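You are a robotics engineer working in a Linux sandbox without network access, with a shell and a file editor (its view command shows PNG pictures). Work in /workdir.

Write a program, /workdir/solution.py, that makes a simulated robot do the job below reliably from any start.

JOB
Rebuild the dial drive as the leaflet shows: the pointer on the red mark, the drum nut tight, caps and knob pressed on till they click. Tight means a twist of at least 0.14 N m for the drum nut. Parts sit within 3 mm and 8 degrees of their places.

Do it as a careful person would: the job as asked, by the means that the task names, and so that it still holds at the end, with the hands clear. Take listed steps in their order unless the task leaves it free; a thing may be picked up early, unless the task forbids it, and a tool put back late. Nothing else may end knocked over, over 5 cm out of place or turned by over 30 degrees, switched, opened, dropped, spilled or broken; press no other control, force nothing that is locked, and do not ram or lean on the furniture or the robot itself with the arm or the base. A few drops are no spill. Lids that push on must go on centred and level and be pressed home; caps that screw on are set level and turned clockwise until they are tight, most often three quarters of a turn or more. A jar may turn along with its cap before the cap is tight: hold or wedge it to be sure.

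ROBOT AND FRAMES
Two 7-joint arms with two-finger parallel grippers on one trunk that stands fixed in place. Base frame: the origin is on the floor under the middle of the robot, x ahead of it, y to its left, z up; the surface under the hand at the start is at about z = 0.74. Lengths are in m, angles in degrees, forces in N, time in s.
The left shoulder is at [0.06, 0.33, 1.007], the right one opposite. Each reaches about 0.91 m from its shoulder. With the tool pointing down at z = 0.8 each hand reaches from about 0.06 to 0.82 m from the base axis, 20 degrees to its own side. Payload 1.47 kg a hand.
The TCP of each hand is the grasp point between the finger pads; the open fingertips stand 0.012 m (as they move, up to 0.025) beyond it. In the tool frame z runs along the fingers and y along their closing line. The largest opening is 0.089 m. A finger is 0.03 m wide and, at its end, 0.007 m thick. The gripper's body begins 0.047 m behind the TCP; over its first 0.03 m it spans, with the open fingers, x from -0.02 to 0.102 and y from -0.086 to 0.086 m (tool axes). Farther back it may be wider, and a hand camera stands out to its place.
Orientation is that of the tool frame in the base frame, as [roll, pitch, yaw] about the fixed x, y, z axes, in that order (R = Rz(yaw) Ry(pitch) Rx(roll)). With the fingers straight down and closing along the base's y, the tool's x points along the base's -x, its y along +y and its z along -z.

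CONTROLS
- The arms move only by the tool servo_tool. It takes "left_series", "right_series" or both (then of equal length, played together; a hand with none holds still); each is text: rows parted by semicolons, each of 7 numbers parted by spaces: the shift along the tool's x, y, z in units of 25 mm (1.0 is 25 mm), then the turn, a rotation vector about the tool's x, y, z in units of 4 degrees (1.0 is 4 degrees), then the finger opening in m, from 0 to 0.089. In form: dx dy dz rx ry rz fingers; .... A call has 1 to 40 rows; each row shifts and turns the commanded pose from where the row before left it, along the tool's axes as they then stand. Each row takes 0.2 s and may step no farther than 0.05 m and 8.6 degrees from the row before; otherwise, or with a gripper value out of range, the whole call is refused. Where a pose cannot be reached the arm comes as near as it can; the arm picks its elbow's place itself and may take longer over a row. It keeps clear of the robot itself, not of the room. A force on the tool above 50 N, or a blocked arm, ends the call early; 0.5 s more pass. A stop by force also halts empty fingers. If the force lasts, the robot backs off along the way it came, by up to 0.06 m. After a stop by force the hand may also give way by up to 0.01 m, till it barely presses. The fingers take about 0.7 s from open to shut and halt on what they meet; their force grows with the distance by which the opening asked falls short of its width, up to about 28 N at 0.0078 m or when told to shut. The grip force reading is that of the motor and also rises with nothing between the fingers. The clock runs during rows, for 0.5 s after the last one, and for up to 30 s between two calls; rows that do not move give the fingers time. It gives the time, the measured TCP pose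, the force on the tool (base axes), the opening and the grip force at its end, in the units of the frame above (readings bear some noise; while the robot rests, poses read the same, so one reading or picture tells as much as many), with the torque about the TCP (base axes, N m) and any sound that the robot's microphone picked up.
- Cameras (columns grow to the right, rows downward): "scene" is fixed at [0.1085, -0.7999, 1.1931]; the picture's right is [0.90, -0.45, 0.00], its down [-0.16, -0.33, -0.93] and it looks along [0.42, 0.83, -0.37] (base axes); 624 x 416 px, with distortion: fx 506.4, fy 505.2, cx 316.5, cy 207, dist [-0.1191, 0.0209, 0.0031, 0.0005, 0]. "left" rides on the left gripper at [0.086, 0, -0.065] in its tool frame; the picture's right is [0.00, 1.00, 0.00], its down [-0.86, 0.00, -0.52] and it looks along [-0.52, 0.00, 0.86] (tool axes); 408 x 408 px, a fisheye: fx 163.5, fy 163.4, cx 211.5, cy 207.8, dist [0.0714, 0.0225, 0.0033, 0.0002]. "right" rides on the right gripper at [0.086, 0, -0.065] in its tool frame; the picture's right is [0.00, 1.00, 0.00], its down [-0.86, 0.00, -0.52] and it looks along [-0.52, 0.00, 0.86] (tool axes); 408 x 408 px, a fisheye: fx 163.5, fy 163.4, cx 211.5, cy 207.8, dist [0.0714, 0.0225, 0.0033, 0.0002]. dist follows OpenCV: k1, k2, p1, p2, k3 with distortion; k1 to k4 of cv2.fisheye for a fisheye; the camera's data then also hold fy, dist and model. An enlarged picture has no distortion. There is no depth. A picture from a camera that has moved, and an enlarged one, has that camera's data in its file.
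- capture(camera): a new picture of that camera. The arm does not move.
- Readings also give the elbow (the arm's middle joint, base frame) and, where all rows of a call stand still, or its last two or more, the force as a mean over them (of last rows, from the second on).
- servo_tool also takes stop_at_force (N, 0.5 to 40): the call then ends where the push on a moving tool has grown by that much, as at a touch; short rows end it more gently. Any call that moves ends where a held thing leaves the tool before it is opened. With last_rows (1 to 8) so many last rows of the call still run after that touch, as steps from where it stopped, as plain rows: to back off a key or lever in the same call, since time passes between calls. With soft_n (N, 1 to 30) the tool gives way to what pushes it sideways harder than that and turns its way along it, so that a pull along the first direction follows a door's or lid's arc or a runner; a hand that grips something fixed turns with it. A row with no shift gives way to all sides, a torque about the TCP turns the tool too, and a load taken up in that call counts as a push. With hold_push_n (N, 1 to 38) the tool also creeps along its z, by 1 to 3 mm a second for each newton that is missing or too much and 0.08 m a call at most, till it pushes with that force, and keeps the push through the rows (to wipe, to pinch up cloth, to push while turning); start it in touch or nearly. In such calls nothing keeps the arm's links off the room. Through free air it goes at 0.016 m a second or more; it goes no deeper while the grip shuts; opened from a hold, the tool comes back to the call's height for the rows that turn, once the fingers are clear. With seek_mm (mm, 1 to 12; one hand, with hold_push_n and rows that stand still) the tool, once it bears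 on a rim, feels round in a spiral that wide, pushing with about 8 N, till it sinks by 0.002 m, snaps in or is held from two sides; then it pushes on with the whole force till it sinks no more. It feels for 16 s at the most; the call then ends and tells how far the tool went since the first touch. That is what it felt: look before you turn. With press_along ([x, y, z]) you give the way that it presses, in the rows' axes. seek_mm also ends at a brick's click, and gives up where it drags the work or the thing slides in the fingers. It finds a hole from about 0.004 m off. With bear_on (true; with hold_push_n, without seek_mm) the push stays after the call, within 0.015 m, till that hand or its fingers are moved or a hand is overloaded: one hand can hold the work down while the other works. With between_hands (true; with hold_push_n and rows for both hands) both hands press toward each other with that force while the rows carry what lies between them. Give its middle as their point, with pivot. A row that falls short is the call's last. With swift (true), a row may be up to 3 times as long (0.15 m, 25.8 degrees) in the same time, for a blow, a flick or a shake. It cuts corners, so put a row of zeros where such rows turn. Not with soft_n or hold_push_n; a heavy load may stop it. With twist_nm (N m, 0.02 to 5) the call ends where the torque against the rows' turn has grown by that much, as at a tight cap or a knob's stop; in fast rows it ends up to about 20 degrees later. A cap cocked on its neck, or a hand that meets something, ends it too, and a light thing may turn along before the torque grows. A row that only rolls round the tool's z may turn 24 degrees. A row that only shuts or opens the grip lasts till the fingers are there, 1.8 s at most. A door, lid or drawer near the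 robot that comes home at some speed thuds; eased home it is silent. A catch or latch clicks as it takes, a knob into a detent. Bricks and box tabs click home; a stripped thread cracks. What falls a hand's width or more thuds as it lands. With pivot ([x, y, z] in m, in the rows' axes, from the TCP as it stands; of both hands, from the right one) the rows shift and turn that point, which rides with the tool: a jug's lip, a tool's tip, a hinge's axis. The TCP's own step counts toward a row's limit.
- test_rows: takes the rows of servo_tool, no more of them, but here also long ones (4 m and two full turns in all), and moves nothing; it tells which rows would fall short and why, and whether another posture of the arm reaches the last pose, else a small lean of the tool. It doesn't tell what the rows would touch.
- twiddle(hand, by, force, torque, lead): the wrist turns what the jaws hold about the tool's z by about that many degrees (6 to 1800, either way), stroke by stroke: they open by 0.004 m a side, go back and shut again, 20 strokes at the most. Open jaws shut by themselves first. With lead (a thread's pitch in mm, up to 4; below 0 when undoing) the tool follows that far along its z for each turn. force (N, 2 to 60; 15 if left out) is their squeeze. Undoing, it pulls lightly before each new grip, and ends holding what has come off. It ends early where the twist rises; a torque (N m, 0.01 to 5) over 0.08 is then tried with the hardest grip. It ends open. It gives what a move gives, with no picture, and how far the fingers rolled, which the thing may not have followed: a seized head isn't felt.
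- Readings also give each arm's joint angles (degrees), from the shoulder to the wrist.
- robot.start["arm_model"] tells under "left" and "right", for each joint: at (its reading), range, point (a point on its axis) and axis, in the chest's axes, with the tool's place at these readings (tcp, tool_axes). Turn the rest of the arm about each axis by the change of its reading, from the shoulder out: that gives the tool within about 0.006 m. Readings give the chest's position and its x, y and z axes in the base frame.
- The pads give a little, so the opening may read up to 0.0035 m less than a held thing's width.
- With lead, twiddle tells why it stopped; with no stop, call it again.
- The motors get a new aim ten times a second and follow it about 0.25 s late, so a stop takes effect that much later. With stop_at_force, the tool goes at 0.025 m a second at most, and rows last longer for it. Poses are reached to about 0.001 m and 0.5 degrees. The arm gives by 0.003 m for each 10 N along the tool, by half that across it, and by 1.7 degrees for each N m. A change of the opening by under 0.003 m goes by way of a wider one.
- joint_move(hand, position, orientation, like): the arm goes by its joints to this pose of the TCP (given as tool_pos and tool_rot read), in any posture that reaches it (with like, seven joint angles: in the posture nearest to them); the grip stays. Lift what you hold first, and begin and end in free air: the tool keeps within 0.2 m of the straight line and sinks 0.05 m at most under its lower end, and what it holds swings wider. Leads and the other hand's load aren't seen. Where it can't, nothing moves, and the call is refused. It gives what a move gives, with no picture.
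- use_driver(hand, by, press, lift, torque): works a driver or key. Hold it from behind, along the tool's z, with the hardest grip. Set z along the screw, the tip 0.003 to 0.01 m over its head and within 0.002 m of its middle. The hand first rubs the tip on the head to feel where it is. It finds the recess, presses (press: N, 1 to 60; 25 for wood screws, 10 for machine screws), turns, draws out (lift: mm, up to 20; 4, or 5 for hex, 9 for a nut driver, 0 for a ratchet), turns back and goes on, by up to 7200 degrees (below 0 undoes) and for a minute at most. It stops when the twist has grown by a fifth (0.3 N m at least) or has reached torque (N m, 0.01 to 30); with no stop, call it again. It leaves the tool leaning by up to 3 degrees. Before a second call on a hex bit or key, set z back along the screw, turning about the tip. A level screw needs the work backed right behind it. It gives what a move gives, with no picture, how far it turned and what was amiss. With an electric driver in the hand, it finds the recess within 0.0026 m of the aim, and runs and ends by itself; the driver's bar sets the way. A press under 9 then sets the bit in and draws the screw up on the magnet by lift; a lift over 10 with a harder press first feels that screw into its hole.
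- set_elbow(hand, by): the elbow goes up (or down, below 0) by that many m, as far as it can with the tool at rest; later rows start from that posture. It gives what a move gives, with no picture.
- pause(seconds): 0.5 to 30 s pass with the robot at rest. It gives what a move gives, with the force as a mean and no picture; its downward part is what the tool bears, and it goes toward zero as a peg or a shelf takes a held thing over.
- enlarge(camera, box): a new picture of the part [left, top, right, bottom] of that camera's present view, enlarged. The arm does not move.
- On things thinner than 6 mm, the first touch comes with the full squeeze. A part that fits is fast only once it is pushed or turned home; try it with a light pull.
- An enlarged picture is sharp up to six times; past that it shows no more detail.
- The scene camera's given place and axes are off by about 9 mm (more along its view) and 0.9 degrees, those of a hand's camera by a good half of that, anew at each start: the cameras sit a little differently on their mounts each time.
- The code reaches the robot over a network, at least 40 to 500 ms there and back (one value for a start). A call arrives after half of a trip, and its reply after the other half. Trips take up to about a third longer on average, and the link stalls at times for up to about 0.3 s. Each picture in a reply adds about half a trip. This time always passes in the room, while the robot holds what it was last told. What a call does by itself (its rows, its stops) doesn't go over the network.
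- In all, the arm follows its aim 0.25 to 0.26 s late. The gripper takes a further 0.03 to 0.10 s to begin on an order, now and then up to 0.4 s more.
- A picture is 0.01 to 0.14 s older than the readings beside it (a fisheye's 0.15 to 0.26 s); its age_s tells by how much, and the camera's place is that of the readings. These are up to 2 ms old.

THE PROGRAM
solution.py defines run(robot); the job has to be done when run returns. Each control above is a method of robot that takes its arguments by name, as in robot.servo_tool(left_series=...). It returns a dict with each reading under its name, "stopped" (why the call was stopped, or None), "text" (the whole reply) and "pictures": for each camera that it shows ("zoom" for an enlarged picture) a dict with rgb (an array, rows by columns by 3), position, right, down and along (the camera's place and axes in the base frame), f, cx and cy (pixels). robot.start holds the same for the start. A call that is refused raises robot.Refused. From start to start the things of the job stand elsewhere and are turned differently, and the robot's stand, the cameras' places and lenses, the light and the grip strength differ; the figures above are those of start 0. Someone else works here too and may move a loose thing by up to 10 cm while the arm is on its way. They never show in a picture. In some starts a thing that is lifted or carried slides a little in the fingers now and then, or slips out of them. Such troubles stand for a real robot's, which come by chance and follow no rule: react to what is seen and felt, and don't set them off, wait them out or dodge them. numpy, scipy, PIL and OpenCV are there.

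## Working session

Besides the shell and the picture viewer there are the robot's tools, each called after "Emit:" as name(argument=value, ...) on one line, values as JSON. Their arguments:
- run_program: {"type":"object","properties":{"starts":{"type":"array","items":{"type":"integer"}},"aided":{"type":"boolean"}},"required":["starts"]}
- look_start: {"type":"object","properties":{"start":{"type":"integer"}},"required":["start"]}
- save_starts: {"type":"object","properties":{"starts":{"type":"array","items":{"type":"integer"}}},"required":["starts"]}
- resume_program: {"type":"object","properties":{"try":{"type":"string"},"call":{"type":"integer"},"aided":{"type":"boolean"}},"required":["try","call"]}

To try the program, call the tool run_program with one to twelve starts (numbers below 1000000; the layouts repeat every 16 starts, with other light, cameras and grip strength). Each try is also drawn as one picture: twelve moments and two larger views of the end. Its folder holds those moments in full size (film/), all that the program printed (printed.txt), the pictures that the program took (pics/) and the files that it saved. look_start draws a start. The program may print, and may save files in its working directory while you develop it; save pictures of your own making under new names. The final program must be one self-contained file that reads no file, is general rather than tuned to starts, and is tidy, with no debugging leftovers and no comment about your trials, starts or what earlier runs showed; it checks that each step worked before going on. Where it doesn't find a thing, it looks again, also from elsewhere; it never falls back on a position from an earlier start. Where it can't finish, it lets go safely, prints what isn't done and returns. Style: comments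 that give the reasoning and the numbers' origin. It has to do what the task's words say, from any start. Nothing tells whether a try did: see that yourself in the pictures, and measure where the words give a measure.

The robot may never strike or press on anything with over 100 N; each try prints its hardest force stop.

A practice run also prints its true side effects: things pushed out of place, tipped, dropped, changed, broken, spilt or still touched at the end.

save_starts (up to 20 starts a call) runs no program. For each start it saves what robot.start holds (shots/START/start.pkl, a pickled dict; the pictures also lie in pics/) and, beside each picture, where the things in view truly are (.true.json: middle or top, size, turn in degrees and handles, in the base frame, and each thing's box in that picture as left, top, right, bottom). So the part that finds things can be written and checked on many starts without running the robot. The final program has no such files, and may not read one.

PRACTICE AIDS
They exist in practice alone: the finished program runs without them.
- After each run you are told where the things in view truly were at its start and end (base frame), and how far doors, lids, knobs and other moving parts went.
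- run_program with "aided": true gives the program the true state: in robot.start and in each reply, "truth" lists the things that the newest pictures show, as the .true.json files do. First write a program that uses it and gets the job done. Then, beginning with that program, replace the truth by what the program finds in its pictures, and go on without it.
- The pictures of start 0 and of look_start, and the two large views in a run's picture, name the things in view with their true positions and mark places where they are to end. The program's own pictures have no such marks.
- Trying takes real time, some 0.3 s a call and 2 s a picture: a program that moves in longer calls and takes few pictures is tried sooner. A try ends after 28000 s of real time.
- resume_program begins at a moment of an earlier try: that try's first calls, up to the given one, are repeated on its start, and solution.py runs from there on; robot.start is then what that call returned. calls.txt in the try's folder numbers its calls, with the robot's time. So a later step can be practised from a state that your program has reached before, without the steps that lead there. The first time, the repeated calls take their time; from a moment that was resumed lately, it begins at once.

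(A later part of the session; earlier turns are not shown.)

```bash
cd /workdir; cat dev/src/25_shapes.py dev/src/30_view.py dev/src/40_chassis.py
```

```text
# ---------------------------------------------------------------- shapes
# Sizes are given in mm.  A piece tells which points lie inside it, and which edges an eye would see.

SKIN = 0.15 * MM  # keeps a surface from hiding its own edges
EDGE_STEP = 1.3 * MM


def rod_edges(start, end, radii, eye):
    """The two outlines of a round rod whose radius goes from radii[0] to radii[1]."""
    count = max(1, round(np.linalg.norm(end - start) / EDGE_STEP))
    share = (np.arange(count)[:, None] + 0.5) / count
    side = unit(np.cross(end - start, eye - start))
    for sign in (-1, 1):
        a, b = start + sign * radii[0] * side, end + sign * radii[1] * side
        yield a + share * (b - a), np.tile(unit(b - a), (count, 1))


class Turned:
    """A body of revolution.  The outline lists (radius, height) from the bottom up; the circles are the
    edges that show well."""

    def __init__(self, outline, circles=(), at=(0, 0)):
        self.radii, self.heights = np.array(outline, float).T * MM
        self.circles, self.foot = np.array(circles, float) * MM, np.r_[at, 0] * MM
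        self.low = self.foot + (-self.radii.max(), -self.radii.max(), self.heights[0])
        self.high = self.foot + (self.radii.max(), self.radii.max(), self.heights[-1])

    def inside(self, points, skin=SKIN):
        x, y, z = np.moveaxis(points - self.foot, -1, 0)
        # Taking the narrower of two heights shrinks the flat shoulders as well as the sides.
        radius = np.minimum(*(np.interp(z + s, self.heights, self.radii, left=-1, right=-1) for s in (-skin, skin)))
        return np.hypot(x, y) < radius - skin

    def edges(self, eye):
        for radius, height in self.circles:
            angles = np.linspace(0, 2 * np.pi, max(16, round(2 * np.pi * radius / EDGE_STEP)), endpoint=False)
            cos, sin, zero = np.cos(angles), np.sin(angles), 0 * angles
            yield self.foot + np.c_[radius * cos, radius * sin, zero + height], np.c_[-sin, cos, zero]
        for k in np.flatnonzero(np.diff(self.heights) > 3 * MM):
            ends = self.foot + np.outer(self.heights[k:k + 2], UP)
            yield from rod_edges(*ends, self.radii[k:k + 2], eye)


class Block:
    """A box with rounded edges."""

    def __init__(self, low, high, rounding=0.3):
        self.low, self.high, self.rounding = np.array(low) * MM, np.array(high) * MM, rounding * MM

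    def inside(self, points, skin=SKIN):
        beyond = np.maximum(abs(points - (self.low + self.high) / 2) - (self.high - self.low) / 2 + self.rounding, 0)
        return (beyond ** 2).sum(-1) < (self.rounding - skin) ** 2

    def edges(self, eye):
        core = np.array([self.low + self.rounding, self.high - self.rounding])
        for axis in np.flatnonzero(core[1] - core[0] > 2 * MM):
            for sides in np.ndindex(2, 2):
                start, end = (core[np.insert(sides, axis, k), (0, 1, 2)] for k in (0, 1))
                outward = np.insert(2 * np.array(sides) - 1, axis, 0)
                for points, tangents in rod_edges(start, end, (self.rounding,) * 2, eye):
                    if ((points[0] - start) * outward).min() > -1e-7:  # the outline lies on the rounding
                        yield points, tangents


class Shape:
    def __init__(self, *pieces):
        self.pieces = pieces
        self.low = np.min([piece.low for piece in pieces], 0)
        self.high = np.max([piece.high for piece in pieces], 0)

    def inside(self, points, skin=SKIN):
        return np.any([piece.inside(points, skin) for piece in self.pieces], 0)

    def hides(self, points, eye):
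        """Which points (in the shape's frame) it hides from the eye."""
        hidden = crosses_box(eye, points, self.low, self.high)
        steps = np.r_[0, 0.7, 1.5:8:1.25, 8:60:2.5] * MM
        rays = points[hidden, None] + unit(eye - points[hidden])[:, None] * steps[:, None]
        hidden[hidden] = self.inside(rays).any(1)
        return hidden

    def edges(self, eye):
        """Points and tangents of the edges that the eye sees."""
        points, tangents = map(np.concatenate, zip(*(edge for piece in self.pieces for edge in piece.edges(eye))))
        # An edge seen end-on has no direction in the picture.
        seen = ~self.hides(points, eye) & (abs((unit(points - eye) * tangents).sum(1)) < 0.96)
        return points[seen], tangents[seen]

    def surface(self):
        """Points all over the surface, at most 1 mm apart."""
        points = []
        for piece in self.pieces:
            axes = [np.linspace(a, b, math.ceil((b - a) / (0.8 * MM)) + 1)
                    for a, b in zip(piece.low + 1e-5, piece.high - 1e-5)]
            grid = np.stack(np.meshgrid(*axes), -1)
            solid = piece.inside(grid, 0)
            points.append(grid[solid & ~binary_erosion(solid)])
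        return np.concatenate(points)


def crosses_box(eye, points, low, high):
    """Whether the lines of sight from the eye to the points pass through the box."""
    way = points - eye
    way = np.where(abs(way) < 1e-9, 1e-9, way)
    a, b = (np.array(low) - eye) / way, (np.array(high) - eye) / way
    enter, leave = np.minimum(a, b).max(-1), np.maximum(a, b).min(-1)
    return (enter < leave) & (enter < 1) & (leave > 0)


# ---------------------------------------------------------------- pictures

class View:
    """An enlarged (so undistorted) picture of a hand camera."""

    def __init__(self, picture, arm):
        self.arm, self.hand, self.gap = arm, arm.pose, arm.gap
        self.rgb = picture["rgb"]
        self.f, self.middle = picture["f"], np.array([picture["cx"], picture["cy"]])
        self.given = shift(*picture["position"])
        axes = np.array([picture["right"], picture["down"], picture["along"]]).T
        self.given[:3, :3] = Rotation.from_matrix(axes).as_matrix()
        # Logarithms make an edge as strong in shadow as in glare; the 15 keeps grain in the dark down.
        self.tone = gaussian_filter(np.log(self.rgb.astype(np.float32) + 15), (0.7, 0.7, 0))

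    @property
    def pose(self):
        return self.given @ self.arm.mount

    @property
    def eye(self):
        return self.pose[:3, 3]

    def project(self, points, pose=None):
        local = apply(inv(self.pose if pose is None else pose), points)
        return self.middle + self.f * local[..., :2] / np.maximum(local[..., 2:], 1e-3)

    def holds(self, pixels, margin=3):
        return ((pixels > margin) & (pixels < np.array(self.rgb.shape[1::-1]) - 1 - margin)).all(-1)

    def sample(self, image, pixels):
        flat = pixels.reshape(-1, pixels.shape[-2], 2).astype(np.float32)
        values = cv2.remap(image, flat[..., 0], flat[..., 1], cv2.INTER_LINEAR, borderMode=cv2.BORDER_REPLICATE)
        return values.reshape(pixels.shape[:-1] + image.shape[2:])

    def redraw(self, grid):
        """The tones at a grid of points in space, smoothed to the grid's cell, and which of them are in sight."""
        pixels = self.project(grid)
        cell = np.median(np.linalg.norm(np.diff(pixels, axis=0), axis=-1))
        tone = cv2.GaussianBlur(self.tone, (0, 0), 0.35 * cell) if cell > 1.5 else self.tone
        seen = self.sample(self.clear, pixels) > 0.99
        return self.sample(tone, pixels), seen & self.holds(pixels)

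    def clear(self):
        """1 where the picture shows the room, 0 where it shows the hand."""
        rows, columns = self.rgb.shape[:2]
        pixels = np.dstack(np.meshgrid(np.arange(1.5, columns, 4), np.arange(1.5, rows, 4)))
        rays = np.dstack([(pixels - self.middle) / self.f, np.ones(pixels.shape[:2])])
        clear = (~self.behind_hand(apply(self.pose, rays))).astype(np.float32)
        return cv2.resize(cv2.erode(clear, np.ones((3, 3))), (columns, rows))

    def field(self):
        return edge_field(self.tone, 1.3)

    def behind_hand(self, points):
        """Which points the fingers or the gripper's body hide."""
        eye, points = apply(inv(self.hand), self.eye), apply(inv(self.hand), points)
        tip, side = fingertip(self.gap), self.gap / 2
        hidden = crosses_box(eye, points, (-0.04, -0.09, -0.2), (0.03, 0.09, -0.042))
        for sign in (-1, 1):
            for thickness, end in ((0.009, tip + MM), (0.018, tip - 0.018), (0.045, tip - 0.045)):
                low, high = sorted((sign * (side - 0.5 * MM), sign * (side + thickness)))
                hidden |= crosses_box(eye, points, (-0.0165, low, -0.06), (0.0165, high, end))
        return hidden

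    def sees(self, points, things=()):
        """Which points are in the picture, and behind neither the hand nor one of the things."""
        seen = self.holds(self.project(points)) & ~self.behind_hand(points)
        for thing in things:
            back = inv(thing.pose)
            seen &= ~thing.shape.hides(apply(back, points), apply(back, self.eye))
        return seen

    def across(self, points, tangents, pose=None):
        """Where edge points lie in the picture, and the edges' normals there."""
        pixels = self.project(points, pose)
        along = unit(self.project(points + 1e-4 * tangents, pose) - pixels)
        return pixels, np.stack([along[..., 1], -along[..., 0]], -1)

    def profiles(self, pixels, normals, reach):
        """Tones along each normal at half-pixel steps, averaged over 3 pixels along the edge."""
        steps = np.arange(-2 * reach - 3, 2 * reach + 4) / 2
        line = pixels[:, None] + normals[:, None] * steps[:, None]
        along = (normals[:, ::-1] * (1, -1))[:, None]
        return sum(self.sample(self.tone, line + k * along) for k in (-1, 0, 1)) / 3, steps[3:-3]


def doubled(directions):
    """A direction in a picture with its angle doubled, so that opposite ones are alike and square ones opposed."""
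    x, y = np.moveaxis(directions, -1, 0)
    return np.stack([x * x - y * y, 2 * x * y], -1)


def edge_field(tone, blur):
    """The doubled normals of a picture's edges, each edge worth up to 1 and spread by `blur` pixels.  Summed
    along an outline, edges that follow it add up while clutter cancels out."""
    dx, dy = (cv2.Sobel(tone, cv2.CV_32F, *order, scale=1 / 8) for order in ((1, 0), (0, 1)))
    crest = cv2.Canny((1000 * dx).astype(np.int16), (1000 * dy).astype(np.int16), 8, 14, L2gradient=True) > 0
    power = (dx * dx + dy * dy).mean(-1, keepdims=True)
    field = doubled(np.stack([dx, dy], -1)).mean(2) / (power + 0.02 ** 2) * crest[..., None]
    field = cv2.GaussianBlur(field, (0, 0), blur) * (2.5 * blur)
    return field / np.maximum(1, np.linalg.norm(field, axis=-1, keepdims=True))


def likeness(tone, colour):
    """1 where red / green and green / blue (as logarithms) lie within the colour's ranges, fading to 0."""
    ratios = tone[..., :2] - tone[..., 1:]
    low, high = np.array(colour, np.float32).T
    return np.clip(1 - np.maximum(low - ratios, ratios - high).max(-1) / 0.07, 0, 1)


def flat_grid(frame, half, cell):
    """A grid of points in the frame's xy plane, round its origin."""
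    x, y = (np.arange(-round(h / cell), round(h / cell) + 1) * cell for h in np.broadcast_to(half, 2))
    return apply(frame, np.dstack(np.meshgrid(x, y, [0.0])))


def peaks(response, steps, weights=1.0):
    """Place (finer than a step) and height of each row's best peak; the height is 0 where there is none."""
    inner = response[:, 1:-1]
    is_peak = (inner >= response[:, :-2]) & (inner > response[:, 2:])
    best = np.where(is_peak, (response * weights)[:, 1:-1], -np.inf).argmax(1) + 1
    rows = np.arange(len(best))
    before, height, after = (response[rows, best + k] for k in (-1, 0, 1))
    fine = np.clip(0.5 * (before - after) / np.minimum(before - 2 * height + after, -1e-9), -1, 1)
    return steps[best] + 0.5 * fine, np.where(is_peak.any(1), height, 0.0)


# ---------------------------------------------------------------- the chassis
# Its frame lies in the middle of the plate's top: x runs along the dial toward the high numbers, y toward
# the rail.  All sizes were measured by triangulation from twenty close pictures.

TABLE_Z = 0.74  # a first guess only; the calibration measures the real height
BOARD_THICK, PLATE_THICK = 0.011, 0.020
BOARD_HALF = np.array([0.165, 0.28])
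PLATE_HALF = np.array([0.130, 0.061])
DIAL_HALF_LENGTH, DIAL_Y = 0.088, (0.011, 0.035)
DIAL_MIDDLE = np.array([0.0, 0.023, 0.0])
RAIL_Y, RAIL_HEIGHT = 0.043, 0.012


class Post:
    def __init__(self, name, x, y, collar, seat, radius, top):
        """In mm: place, corner radius and height of the hexagonal collar, radius and height of the pin."""
        self.name, self.foot = name, np.array([x, y, 0]) * MM
        self.collar, self.seat, self.radius, self.top = collar * MM, seat * MM, radius * MM, top * MM
        self.piece = Turned([(collar, 0), (collar, seat), (radius, seat), (radius, top)], at=(x, y))


AXLES = [Post("axle at the dial's low end", -112, 43, 5.7, 6, 2, 22),
         Post("middle axle", 8, -9, 5.7, 6, 2, 22),
         Post("axle at the dial's high end", 112, 43, 5.7, 6, 2, 22)]
DRUM_SHAFT = Post("drum shaft", -62, -19, 10.2, 6, 3, 40)
DRIVE_SHAFT = Post("drive shaft", 72, -25, 9.2, 4, 3, 29)
POSTS = AXLES + [DRUM_SHAFT, DRIVE_SHAFT]
FITTINGS = Shape(Block((-88, 41.5, 0), (88, 44.5, 12)), *(post.piece for post in POSTS))  # the rail and the posts


def dial_marks():
    """Points and tangents of the black dial's border (clockwise) and of its white ticks (every 8 mm),
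    and which of them are ticks."""
    half, (near, far) = DIAL_HALF_LENGTH, DIAL_Y
    marks = []
    for x in np.linspace(-0.97, 0.97, 44) * half:
        marks += [(x, far, 1, 0, 0), (x, near, -1, 0, 0)]
    for y in np.linspace(near + 2 * MM, far - 2 * MM, 10):
        marks += [(-half, y, 0, 1, 0), (half, y, 0, -1, 0)]
    marks += [(x * MM, y * MM, 0, 1, 1) for x in range(-80, 81, 8) for y in (25.5, 28.2)]
    marks = np.array(marks)
    zero = np.zeros(len(marks))
    return np.c_[marks[:, :2], zero], np.c_[marks[:, 2:4], zero], marks[:, 4] > 0


DIAL_POINTS, DIAL_TANGENTS, DIAL_TICKS = dial_marks()
DIAL_ENDS = abs(DIAL_POINTS[:, 0]) == DIAL_HALF_LENGTH


def dial_marks_in_sight(view, chassis, things):
    """Which of the dial's marks are in the picture and not behind the hand, the fittings or these things."""
    points = apply(chassis, DIAL_POINTS)
    return view.sees(points, things) & ~FITTINGS.hides(DIAL_POINTS, apply(inv(chassis), view.eye))


def match_dial(view, chassis, wanted, reach, pose):
    """Find the wanted marks within `reach` pixels of where a camera at this pose would have them.
    Returns the numbers of the marks found, their pixels and their normals."""
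    pixels, normals = view.across(apply(chassis, DIAL_POINTS), DIAL_TANGENTS @ chassis[:3, :3].T, pose)
    tones, steps = view.profiles(pixels, normals, reach)
    light = tones[..., :2].mean(-1)
    border = light[:, 5:-1] - light[:, 1:-5]  # the brass outside is lighter than the dial
    tick = light[:, 3:-3] - np.maximum(light[:, :-6], light[:, 6:])
    offset, strength = peaks(np.where(DIAL_TICKS[:, None], tick, border), steps)
    good = np.flatnonzero(wanted & (strength > 0.08) & view.holds(pixels))
    return good, (pixels + normals * offset[:, None])[good], normals[good]


def dial_misfit(view, chassis, match, pose=None):
    marks, pixels, normals = match
    return ((view.project(apply(chassis, DIAL_POINTS[marks]), pose) - pixels) * normals).sum(1)


def dial_picture(x, y):
    """How the middle of the chassis looks from above at these places, as darkness and redness."""
    dial = (abs(x) < DIAL_HALF_LENGTH) & (y > DIAL_Y[0]) & (y < DIAL_Y[1])
    rail = (abs(x) < DIAL_HALF_LENGTH) & (abs(y - RAIL_Y) < 3 * MM)
    plate = (abs(x) < PLATE_HALF[0]) & (abs(y) < PLATE_HALF[1])
    return np.dstack([plate & ~dial & ~rail, dial]).astype(np.float32)


def search_dial(view, middle, span, yaws, cell):
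    """Try the chassis at these yaws within `span` of the middle, on the picture redrawn as from above.
    Returns the best correlation and its frame."""
    half = PLATE_HALF + 0.01
    model = dial_picture(*np.meshgrid(np.arange(-half[0], half[0], cell), np.arange(-half[1], half[1], cell)))
    model -= model.mean((0, 1))
    grid = np.dstack(np.meshgrid(np.arange(-half[0] - span, half[0] + span, cell),
                                 np.arange(-half[1] - span, half[1] + span, cell), [0.0]))
    red, green, blue = np.moveaxis(view.tone, -1, 0)
    brass = np.clip(np.minimum(3 * (red - green) + 0.6, 3 * (green - blue) - 0.9), 0, 1)
    brass = np.maximum(brass, view.rgb[..., :2].min(-1) > 245)  # glare bleaches the brass
    light = (red + green) / 2
    dark = np.clip(2 * (cv2.morphologyEx(light, cv2.MORPH_CLOSE, np.ones((61, 61))) - light), 0, 1) * (1 - brass)
    looks = np.dstack([brass, dark]).astype(np.float32)
    best = (-1.0, None)
    for yaw in yaws:
        frame = shift(*middle) @ turn_z(yaw)
        points = apply(frame, grid)
        pixels = view.project(points)
        above = view.sample(looks, pixels)
        above[~view.holds(pixels, 0)] = 0.3
        score = cv2.matchTemplate(above, model, cv2.TM_CCORR) / (model ** 2).sum()
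        row, column = np.unravel_index(score.argmax(), score.shape)
        if score[row, column] > best[0]:
            best = (float(score[row, column]), frame @ shift(column * cell - span, row * cell - span))
    return best


def lock_on_dial(view, chassis, things=(), ends=5):
    """Fit the camera's pose to the dial, from a guess good to about 3 mm.  Returns the marks that agree, of which
    at least `ends` lie on the dial's ends, or None."""
    six = np.zeros(6)
    stiffness = np.repeat([30.0, 15.0], 3)  # holds what a partly seen dial leaves open
    pixel = np.linalg.norm(view.eye - chassis[:3, 3]) / view.f
    in_sight = dial_marks_in_sight(view, chassis, things)
    for reach in (round(4 * MM / pixel), round(2.5 * MM / pixel), 3, 2):
        # A far search would take one tick for the next.
        wanted = in_sight & ~DIAL_TICKS if reach * pixel > 3 * MM else in_sight
        match = match_dial(view, chassis, wanted, reach, view.pose @ nudge(six))
        if len(match[0]) < 25:
            return None

        def misfit(six):
            return np.r_[dial_misfit(view, chassis, match, view.pose @ nudge(six)), stiffness * six]

        six = least_squares(misfit, six, loss="cauchy", f_scale=reach / 5, x_scale=MM, max_nfev=12).x
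    good = abs(misfit(six)[:-6]) < 0.6
    found = np.isin(np.arange(len(in_sight)), match[0][good])
    # The long borders would fit anywhere along the dial; only the ticks and the ends prove the place.
    for marks, least in ((DIAL_TICKS, 8), (DIAL_ENDS, ends), (in_sight, 35)):
        if (found & marks).sum() < max(least, 0.65 * (in_sight & marks).sum()):
            return None
    return tuple(item[good] for item in match)


def find_dial(view, guess, span, things=()):
    """The dial in a close picture: a rough frame of the chassis and the marks, or None.  A camera that is not
    calibrated yet misjudges distances by up to 12 mm, hence the several heights."""
    yaws = heading(guess[:3, 0]) + np.arange(-6, 6.1, 1.5)
    tries = [search_dial(view, guess[:3, 3] + rise * MM * UP, span, yaws, 1.5 * MM) for rise in range(-12, 13, 6)]
    for _, frame in sorted(tries, key=lambda item: -item[0]):
        match = lock_on_dial(view, frame, things)
        if match:
            return frame, match
    return None


def place_chassis(view, chassis, match):
    """The chassis slid and turned on the board to suit the marks that a calibrated camera found."""
    def moved(x):
        return chassis @ nudge(np.r_[x[:2], 0, 0, 0, x[2]])

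    return moved(least_squares(lambda x: dial_misfit(view, moved(x), match), np.zeros(3), loss="soft_l1", x_scale=MM).x)


def find_red_mark(view, chassis):
    """Where along the dial the red mark lies, or None.  The mark is 6 mm wide."""
    along = np.arange(-DIAL_HALF_LENGTH, DIAL_HALF_LENGTH, 0.25 * MM)
    points = apply(chassis, np.c_[along, 0 * along + 0.027, 0 * along])
    tone = view.sample(view.tone, view.project(points))
    redness = np.convolve((tone[:, 0] - tone[:, 1]) * view.sees(points), np.hanning(33) / 16, "same")
    return along[redness.argmax()] if redness.max() > 0.5 else None


def calibrate(chassis, sightings):
    """Solve for the chassis and the cameras' mounts together, from (view, match) pairs.  The pictures differ
    in roll and lean, which tells a camera's error from the chassis's place."""
    arms = list({view.arm.side: view.arm for view, _ in sightings}.values())

    def unpack(x):
        return chassis @ nudge(np.r_[x[:3], 0, 0, x[3]]), dict(zip(arms, map(nudge, x[4:].reshape(-1, 6))))

    def misfit(x):
        frame, mounts = unpack(x)
        # A view's marks share its pose error, so each view counts alike however many it has.
        rows = [dial_misfit(view, frame, match, view.given @ mounts[view.arm]) * 10 / math.sqrt(len(match[0]))
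                for view, match in sightings]
        # The mounts are off by about 5 mm and 0.5 degrees, as the robot's description says.
        return np.concatenate(rows + [x[4:] / np.tile(np.repeat([5 * MM, 0.009], 3), len(arms))])

    start = np.concatenate([np.zeros(4)] + [np.r_[arm.mount[:3, 3], rotvec(arm.mount)] for arm in arms])
    frame, mounts = unpack(least_squares(misfit, start, loss="soft_l1", x_scale=MM).x)
    for arm, mount in mounts.items():
        arm.mount = mount
    return frame, [np.median(abs(dial_misfit(view, frame, match))) for view, match in sightings]
```

```bash
cd /workdir; cat dev/src/50_parts.py dev/src/60_bench.py
```

```text
# ---------------------------------------------------------------- the parts
# A part's frame lies in the middle of its underside, z up as it is fitted.  The sizes come from fitting
# these outlines to some two hundred close pictures.

class Kind(Shape):
    CELLS = 13  # cells of a template to the part's radius

    def __init__(self, name, *pieces, colour, reversible=False):
        super().__init__(*pieces)
        self.name, self.colour, self.reversible = name, colour, reversible
        self.round = isinstance(pieces[0], Turned)
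        self.height, self.width = self.high[2], self.high[0] - self.low[0]
        self.middle = np.array([0, 0, self.height / 2])
        self.radius = np.linalg.norm(self.surface - self.middle, axis=1).max()
        self.sample = self.surface[np.random.default_rng(0).choice(len(self.surface), 400, replace=False)]

    def templates(self):
        """How the part looks from all sides, 15 degrees apart: its turns (in a camera's axes), and for each
        a flattened picture of its edges and one of its area."""
        size, cell, turns, edges, areas = 2 * self.CELLS + 1, self.radius / self.CELLS, [], [], []
        for polar in range(0, 91 if self.reversible else 181, 15):
            count = max(1, round(24 * math.sin(math.radians(polar))))
            for azimuth in np.arange(1 if self.round else count) * 360 / count:
                toward = turn_z(azimuth) @ turn_y(polar)
                points, tangents = self.edges(self.middle + 0.25 * toward[:3, 2])
                spins = count if self.round else 20
                for spin in np.arange(spins) * 360 / spins:
                    turned = inv(toward @ turn_x(180) @ turn_z(spin))

                    def cells(points):
                        local = apply(turned, points - self.middle)
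                        place = np.rint(local[:, :2] / (1 + local[:, 2:] / 0.25) / cell).astype(int) + self.CELLS
                        return np.clip(place, 0, size - 1) @ (1, size)

                    edge, area = np.zeros((size * size, 2), np.float32), np.zeros(size * size, np.float32)
                    np.add.at(edge, cells(points), -doubled(unit(apply(turned, tangents)[:, :2])) / len(points))
                    area[cells(self.sample)] = 1
                    turns.append(turned)
                    edges.append(edge.T.ravel())
                    areas.append(area / area.sum())
        return turns, np.array(edges), np.array(areas)


# The colours are ranges of log(red / green) and log(green / blue) that hold under warm and cold light.
PULLEY = Kind("pulley", Turned([(11.5, 0), (11.5, 2.6), (9.5, 2.6), (9.5, 6.4), (11.5, 6.4), (11.5, 9)],
                               [(3, 0), (11.5, 0), (11.5, 2.6), (11.5, 6.4), (11.5, 9), (3, 9)]),
              colour=[(-0.05, 0.16), (-0.03, 0.3)], reversible=True)
CAP = Kind("cap", Turned([(6.45, 0), (6.45, 10.4), (5, 12)], [(3, 0), (6.45, 0), (6.45, 10.4), (5, 12)]),
           colour=[(0.33, 1.5), (-0.05, 0.33)])
POINTER = Kind("pointer", Block((-13, -8, 9.5), (13, 8, 17), 1.5), Block((-13, -8, 0), (13, -1.8, 9.5), 0.6),
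               Block((-13, 1.8, 0), (13, 8, 9.5), 0.6), Block((-0.8, -27, 1.5), (0.8, -7, 3.7), 0.2),
               colour=[(0.25, 0.85), (0.38, 1.3)])
FLYWHEEL = Kind("flywheel", Turned([(23.95, 0), (23.95, 14)], [(4.2, 0), (23.95, 0), (23.95, 14), (4.2, 14)]),
                colour=[(-0.07, 0.12), (-0.04, 0.2)], reversible=True)
DRUM = Kind("drum", Turned([(28.9, 0), (28.9, 9), (11, 9), (11, 20)],
                           [(4.2, 0), (28.9, 0), (28.9, 9), (11, 9), (11, 20), (3.2, 20)]),
            colour=[(-0.14, 0.03), (-0.07, 0.15)])
KNOB = Kind("knob", Turned([(15.65, 0), (15.65, 18), (13.7, 20)], [(4.2, 0), (15.65, 0), (15.65, 18), (13.7, 20)]),
            colour=[(-0.1, 0.16), (-0.05, 0.25)])
NUT = Kind("nut", Turned([(7, 0), (7, 4), (10.8, 4), (10.8, 13)], [(3.3, 0), (7, 0), (10.8, 4), (10.8, 13), (3.3, 13)]),
           colour=[(-0.1, 0.4), (0.42, 1.2)])


class Thing:
    def __init__(self, shape, pose):
        self.shape, self.pose = shape, pose
        self.flat = False  # whether it lies squarely on the ground
        self.views = []  # the close pictures in which it was checked

    @property
    def middle(self):
        return apply(self.pose, self.shape.middle)

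    def turn_from(self, other):
        """Degrees between the two, not counting turns that leave the part as it is."""
        if not self.shape.round:
            return apart(self.pose, other.pose)[1]
        angle = tilt(inv(other.pose) @ self.pose)
        return min(angle, 180 - angle) if self.shape.reversible else angle

    def overlap(self, others):
        """The largest share of this thing's surface that lies within one of the others."""
        points = apply(self.pose, self.shape.sample)
        return max([other.shape.inside(apply(inv(other.pose), points)).mean() for other in others], default=0.0)

    def edges(self, view, others):
        """Points and tangents (base frame) of the edges that the view should show."""
        points, tangents = self.shape.edges(apply(inv(self.pose), view.eye))
        points, tangents = apply(self.pose, points), tangents @ self.pose[:3, :3].T
        seen = view.sees(points, others)
        return points[seen], tangents[seen]

    def evidence(self, views, others=()):
        """How well the pictures bear the thing out: about 0.7 for a real one, below 0.4 by chance."""
        edge, colour = [], []
        for view in views:
            points, tangents = self.edges(view, others)
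            body = apply(self.pose, self.shape.sample[:120])
            body = body[view.sees(body, others)]
            if len(points) > 20 and len(body) > 20:
                pixels, normals = view.across(points, tangents)
                edge.append((view.sample(view.field, pixels) * doubled(normals)).sum(1).mean())
                colour.append(likeness(view.sample(view.tone, view.project(body)), self.shape.colour).mean())
        # Glare and mirrored green spoil a part of the colour.
        return np.mean(edge) * min(1, 0.3 + 1.2 * np.mean(colour)) if edge else 0.0


def trace(view, points, tangents, reach):
    """Follow each edge point's normal to the nearest clear edge within `reach` (m).  Returns how far off that
    lies (m), how clear it is (0 to 1), and the direction in space in which the offset counts."""
    pixel = np.linalg.norm(points - view.eye, axis=1).mean() / view.f
    pixels, normals = view.across(points, tangents)
    tones, steps = view.profiles(pixels, normals, max(2, round(reach / pixel)))
    contrast = np.sqrt(((tones[:, 5:-1] - tones[:, 1:-5]) ** 2).mean(-1))
    # The root keeps a strong edge next door from taking over.
    offset, height = peaks(contrast, steps, np.exp(-(steps / steps[-1]) ** 2) / np.sqrt(contrast + 1e-6))
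    ways = unit(np.cross(tangents, points - view.eye))
    gain = ((view.project(points + 1e-4 * ways) - pixels) * normals).sum(1) / 1e-4
    return offset / gain, height ** 2 / (height ** 2 + 0.05 ** 2), ways


FREE, FLAT = np.eye(6), np.eye(6)[[0, 1, 5]]


def fit(thing, views, others=(), freedom=FREE, reaches=(2.0, 1.4, 1.0, 0.7, 0.5, 0.5), stay=0.0):
    """Move the thing until its edges lie on those in the pictures.  The rows of `freedom` are the shifts and
    turns (base axes, about its middle) that it may make; `reaches` are in mm.  `stay` holds each of these moves
    back as much as so many edge points would."""
    thing, moved, stay = Thing(thing.shape, thing.pose), np.zeros(len(freedom)), stay * np.ones(len(freedom))
    for reach in np.multiply(reaches, MM):
        rows, offsets, weights = [], [], []
        for view in views:
            points, tangents = thing.edges(view, others)
            if len(points) > 5:
                offset, clear, ways = trace(view, points, tangents, reach)
                rows.append(np.c_[ways, np.cross(points - thing.middle, ways)] @ freedom.T)
                offsets.append(offset)
                weights.append(clear * (view.f / np.linalg.norm(thing.middle - view.eye) / 5000) ** 2)
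        if not rows:
            break
        rows, offsets, weights = map(np.concatenate, (rows, offsets, weights))
        damping = 0.05 * freedom @ np.diag([1, 1, 1] + [thing.shape.radius ** 2] * 3) @ freedom.T
        step = np.zeros(len(freedom))
        for _ in range(4):
            robust = weights / (1 + ((offsets - rows @ step) / (0.35 * reach)) ** 2)
            step = np.linalg.solve((rows.T * robust) @ rows + damping + np.diag(stay),
                                   (rows.T * robust) @ offsets - stay * moved)
        moved += step
        thing.pose = shift(*thing.middle) @ nudge(step @ freedom) @ shift(*-thing.middle) @ thing.pose
    return thing


def guesses(kind, view, point, span, count):
    """The poses within `span` of the line of sight through the point that best match the templates."""
    cell, size = kind.radius / kind.CELLS, 2 * kind.CELLS + 1
    facing = shift(*point) @ pointing(point - view.eye)
    border = math.ceil(span / cell)
    tone, seen = view.redraw(flat_grid(facing, (kind.CELLS + border) * cell, cell / 2))
    field = (edge_field(tone, 1.5) * seen[..., None])[::2, ::2]
    colour = np.where(seen, likeness(tone, kind.colour), np.float32(0.5))[::2, ::2]
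    turns, edges, areas = kind.templates
    edge, area = (sliding_window_view(image, (size, size), (0, 1)).reshape((2 * border + 1) ** 2, -1) @ templates.T
                  for image, templates in ((field, edges), (colour, areas)))
    score = edge * (0.2 + area)
    found = []
    for k in np.argsort(-score.max(0)):
        row, column = np.subtract(divmod(score[:, k].argmax(), 2 * border + 1), border) * cell
        thing = Thing(kind, facing @ shift(column, row) @ turns[k] @ shift(*-kind.middle))
        if all(thing.turn_from(other) > 25 for other in found):
            found.append(thing)
        if len(found) == count:
            break
    return found


# ---------------------------------------------------------------- the bench

GREEN = [(-0.4, -0.12), (0.15, 0.45)]
BOARD = Shape(Block((-165, -280, -11), (165, 280, 0)))
PLATE = Shape(Block((-130, -61, -20), (130, 61, 0)))


def find_board(views, chassis):
    """The green rectangle on which the chassis stands; its frame lies in its top, x away from the robot."""
    cell, best = 4 * MM, (-np.inf, None)
    middle = shift(*chassis[:3, 3] - PLATE_THICK * UP)
    grid = flat_grid(middle, 0.65, cell)
    green, looks = np.zeros(grid.shape[:2]), np.zeros(grid.shape[:2])
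    for view in views:
        tone, seen = view.redraw(grid)
        green += (2 * likeness(tone, GREEN) - 1) * seen
        looks += seen
    green = (green / np.maximum(looks, 1)).astype(np.float32)
    for yaw in np.arange(-90, 90, 2.0):
        x, y, _ = np.moveaxis(abs(flat_grid(turn_z(-yaw), 0.36, cell)), -1, 0)
        beyond = np.maximum(x - BOARD_HALF[0], y - BOARD_HALF[1])
        score = cv2.matchTemplate(green, (np.sign(-beyond) * (abs(beyond) < 0.03)).astype(np.float32), cv2.TM_CCORR)
        row, column = np.subtract(np.unravel_index(score.argmax(), score.shape), len(score) // 2) * cell
        if score.max() > best[0]:
            best = score.max(), middle @ shift(column, row) @ turn_z(yaw)
    return refine_board(best[1], views)


def refine_board(board, views):
    """The share of green along short lines across the outline tells how far out each edge really lies."""
    along = np.linspace(-0.95, 0.95, 60)
    rim = np.concatenate([np.c_[0 * along + sign, along][:, order] for sign in (-1, 1) for order in ((0, 1), (1, 0))])
    normals, rim = np.c_[np.trunc(rim), 0 * rim[:, 0]], np.c_[rim * BOARD_HALF, 0 * rim[:, 0]]
    for reach in (12 * MM, 5 * MM):
        rows = []
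        for view in views:
            tone, seen = view.redraw(apply(board, rim + normals * np.linspace(-reach, reach, 25)[:, None, None]))
            green = likeness(tone, GREEN)
            good = seen.all(0) & (green[0] > 0.8) & (green[-1] < 0.2)
            rows.append(np.c_[normals[:, :2], np.cross(rim, normals)[:, 2], (2 * green.mean(0) - 1) * reach][good])
        rows = np.concatenate(rows)
        x, y, angle = least_squares(lambda move: np.r_[rows[:, :3] @ move - rows[:, 3], 0.01 * move], np.zeros(3),
                                    loss="cauchy", f_scale=MM).x
        board = board @ shift(x, y) @ turn_z(math.degrees(angle))
    return board


class Bench:
    """What is known of the things on the table."""

    def __init__(self, chassis, board):
        self.chassis, self.board = chassis, board
        self.loose, self.leads, self.fitted = [], [], []
        self.failed = []  # hand frames of grips that went wrong

    @property
    def table_z(self):
        return self.board[2, 3] - BOARD_THICK

    def things(self, but=None):
        fixed = [Thing(BOARD, self.board), Thing(PLATE, self.chassis), Thing(FITTINGS, self.chassis)]
        return fixed + [thing for thing in self.fitted + self.loose if thing is not but]

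    def move_chassis(self, frame):
        for thing in self.fitted:
            thing.pose = frame @ inv(self.chassis) @ thing.pose
        self.chassis = frame

    def off_board(self, points):
        """How far the points lie outside the board's outline; below 0 inside it."""
        return (abs(apply(inv(self.board), points)[..., :2]) - BOARD_HALF).max(-1)

    def off_plate(self, points):
        return (abs(apply(inv(self.chassis), points)[..., :2]) - PLATE_HALF).max(-1)

    def ground(self, points, slack=0.0):
        """The height of the table, the board or the plate under the points."""
        return (self.table_z + BOARD_THICK * (self.off_board(points) < -slack)
                + PLATE_THICK * (self.off_plate(points) < -slack))

    def gap_under(self, thing):
        """The air between the thing and the ground; below 0 where they overlap."""
        points = apply(thing.pose, thing.shape.surface[::5])
        return (points[:, 2] - self.ground(points, 2 * MM)).min()

    def lowered(self, thing, eye):
        """The thing moved along its line of sight until it touches the ground."""
        way = (thing.middle - eye) / (eye - thing.middle)[2]
        moved = (Thing(thing.shape, shift(*way * drop * MM) @ thing.pose) for drop in range(-30, 40, 2))
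        return next((thing for thing in moved if self.gap_under(thing) < 0), thing)

    def laid_flat(self, thing):
        """The thing set squarely on the face that is most nearly down."""
        up = thing.pose[2, :3]
        if thing.shape.round and abs(up[2]) < 0.4:
            face = unit(up * (1, 1, 0))
        else:
            axis = 2 if thing.shape.round else abs(up).argmax()
            face = np.eye(3)[axis] * np.sign(up[axis])
        square = turn(unit(np.cross(face, up)), math.degrees(math.acos(min(1, face @ up))))
        pose = thing.pose @ shift(*thing.shape.middle) @ square @ shift(*-thing.shape.middle)
        lowest = apply(pose, thing.shape.surface)[:, 2].min()
        return Thing(thing.shape, shift(z=self.ground(thing.middle) - lowest) @ pose)

    def recognise(self, kind, views, point, span, count=4, others=None):
        """The best explanation of the pictures by a part of this kind near the point: (evidence, thing).
        Lying flat is the rule, so a leaning pose has to explain them better by a margin."""
        others = self.things() if others is None else others
        wide = max(2.0, 0.12 * kind.radius / MM)
        reaches = (1.5 * wide, wide, 0.7 * wide, 1.0, 0.7, 0.5)
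        tried = []
        for view in views[-2:]:
            for guess in guesses(kind, view, point, span, count):
                guess = fit(self.lowered(guess, view.eye), [view], others, FREE, reaches[:3])
                tried.append(fit(self.lowered(guess, view.eye), views, others, FREE, reaches))
        rated = []
        for thing in tried:
            afloat = max(0.0, abs(self.gap_under(thing)) - 3 * MM)
            rated.append((thing.evidence(views, others) - 0.06 - afloat / 0.05, thing))
            flat = self.laid_flat(self.lowered(thing, views[0].eye) if len(views) == 1 else thing)
            if flat.turn_from(thing) < 40:
                flat = fit(flat, views, others, FLAT, reaches[1:])
                flat.flat = True
                rated.append((flat.evidence(views, others) - max(0.0, -self.gap_under(flat) - MM) / 0.05, flat))
        return max(rated, key=lambda item: item[0])

    def spots(self, views, kinds, count):
        """For each kind, the places where the pictures show something compact of its size and colour."""
        grid = flat_grid(self.board @ shift(z=6 * MM), BOARD_HALF + 0.13, MM)
        found = {kind: [] for kind in kinds}
        for view in views:
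            tone, seen = view.redraw(grid)
            field = edge_field(tone, 1.0) * seen[..., None]
            for kind in kinds:
                radius = round(kind.width / 2 / MM)
                offsets = np.dstack(np.meshgrid(*[np.arange(-2 * radius, 2 * radius + 1)] * 2)).astype(np.float32)
                ring = np.exp(-((np.linalg.norm(offsets, axis=-1) / radius - 1.05) / 0.3) ** 2) / (6.3 * radius)
                ring = doubled(unit(offsets)) * ring[..., None]
                score = sum(cv2.filter2D(field[..., k], -1, ring[..., k]) for k in (0, 1))
                score *= 0.1 + cv2.blur(likeness(tone, kind.colour) * seen, (radius, radius))
                for row, column in np.argwhere((score == maximum_filter(score, 2 * radius)) & (score > 0.15)):
                    found[kind].append((score[row, column], grid[row, column], view))
        for kind in kinds:
            kept = []
            for spot in sorted(found[kind], key=lambda spot: -spot[0]):
                if all(np.linalg.norm(spot[1] - other[1]) > 0.7 * kind.width for other in kept):
                    kept.append(spot)
            found[kind] = kept[:count]
        return found

    def take_stock(self, views, wanted):
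        """Make the list of loose parts anew from these pictures; `wanted` tells how many of each kind to expect.
        Runners-up are kept as leads, in case a close look shows that a part is something else."""
        self.loose, self.leads, rated = [], [], []
        for kind, spots in self.spots(views, list(wanted), 14).items():
            sure = 0
            for _, point, view in spots:
                if sure < wanted[kind]:
                    # A second picture from another side tells a solid from a stain or a picture on the leaflet.
                    ball = point + kind.radius * np.r_[np.eye(3), -np.eye(3)]
                    also = [other for other in views if other is not view and other.sees(ball).all()]
                    evidence, thing = self.recognise(kind, [view] + also[:1], point, 0.6 * kind.radius + 6 * MM, 2)
                    if evidence > 0.35 and thing.overlap(self.things()[2:]) < 0.1:
                        rated.append((evidence + 0.3 * kind.width, thing))  # a chance fit is rarer on a big outline
                        sure += evidence > 0.75
        for _, thing in sorted(rated, key=lambda item: -item[0]):
            room = sum(other.shape is thing.shape for other in self.loose) < wanted[thing.shape]
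            clear = all(max(thing.overlap([other]), other.overlap([thing])) < 0.1 for other in self.loose)
            (self.loose if room and clear else self.leads).append(thing)
```

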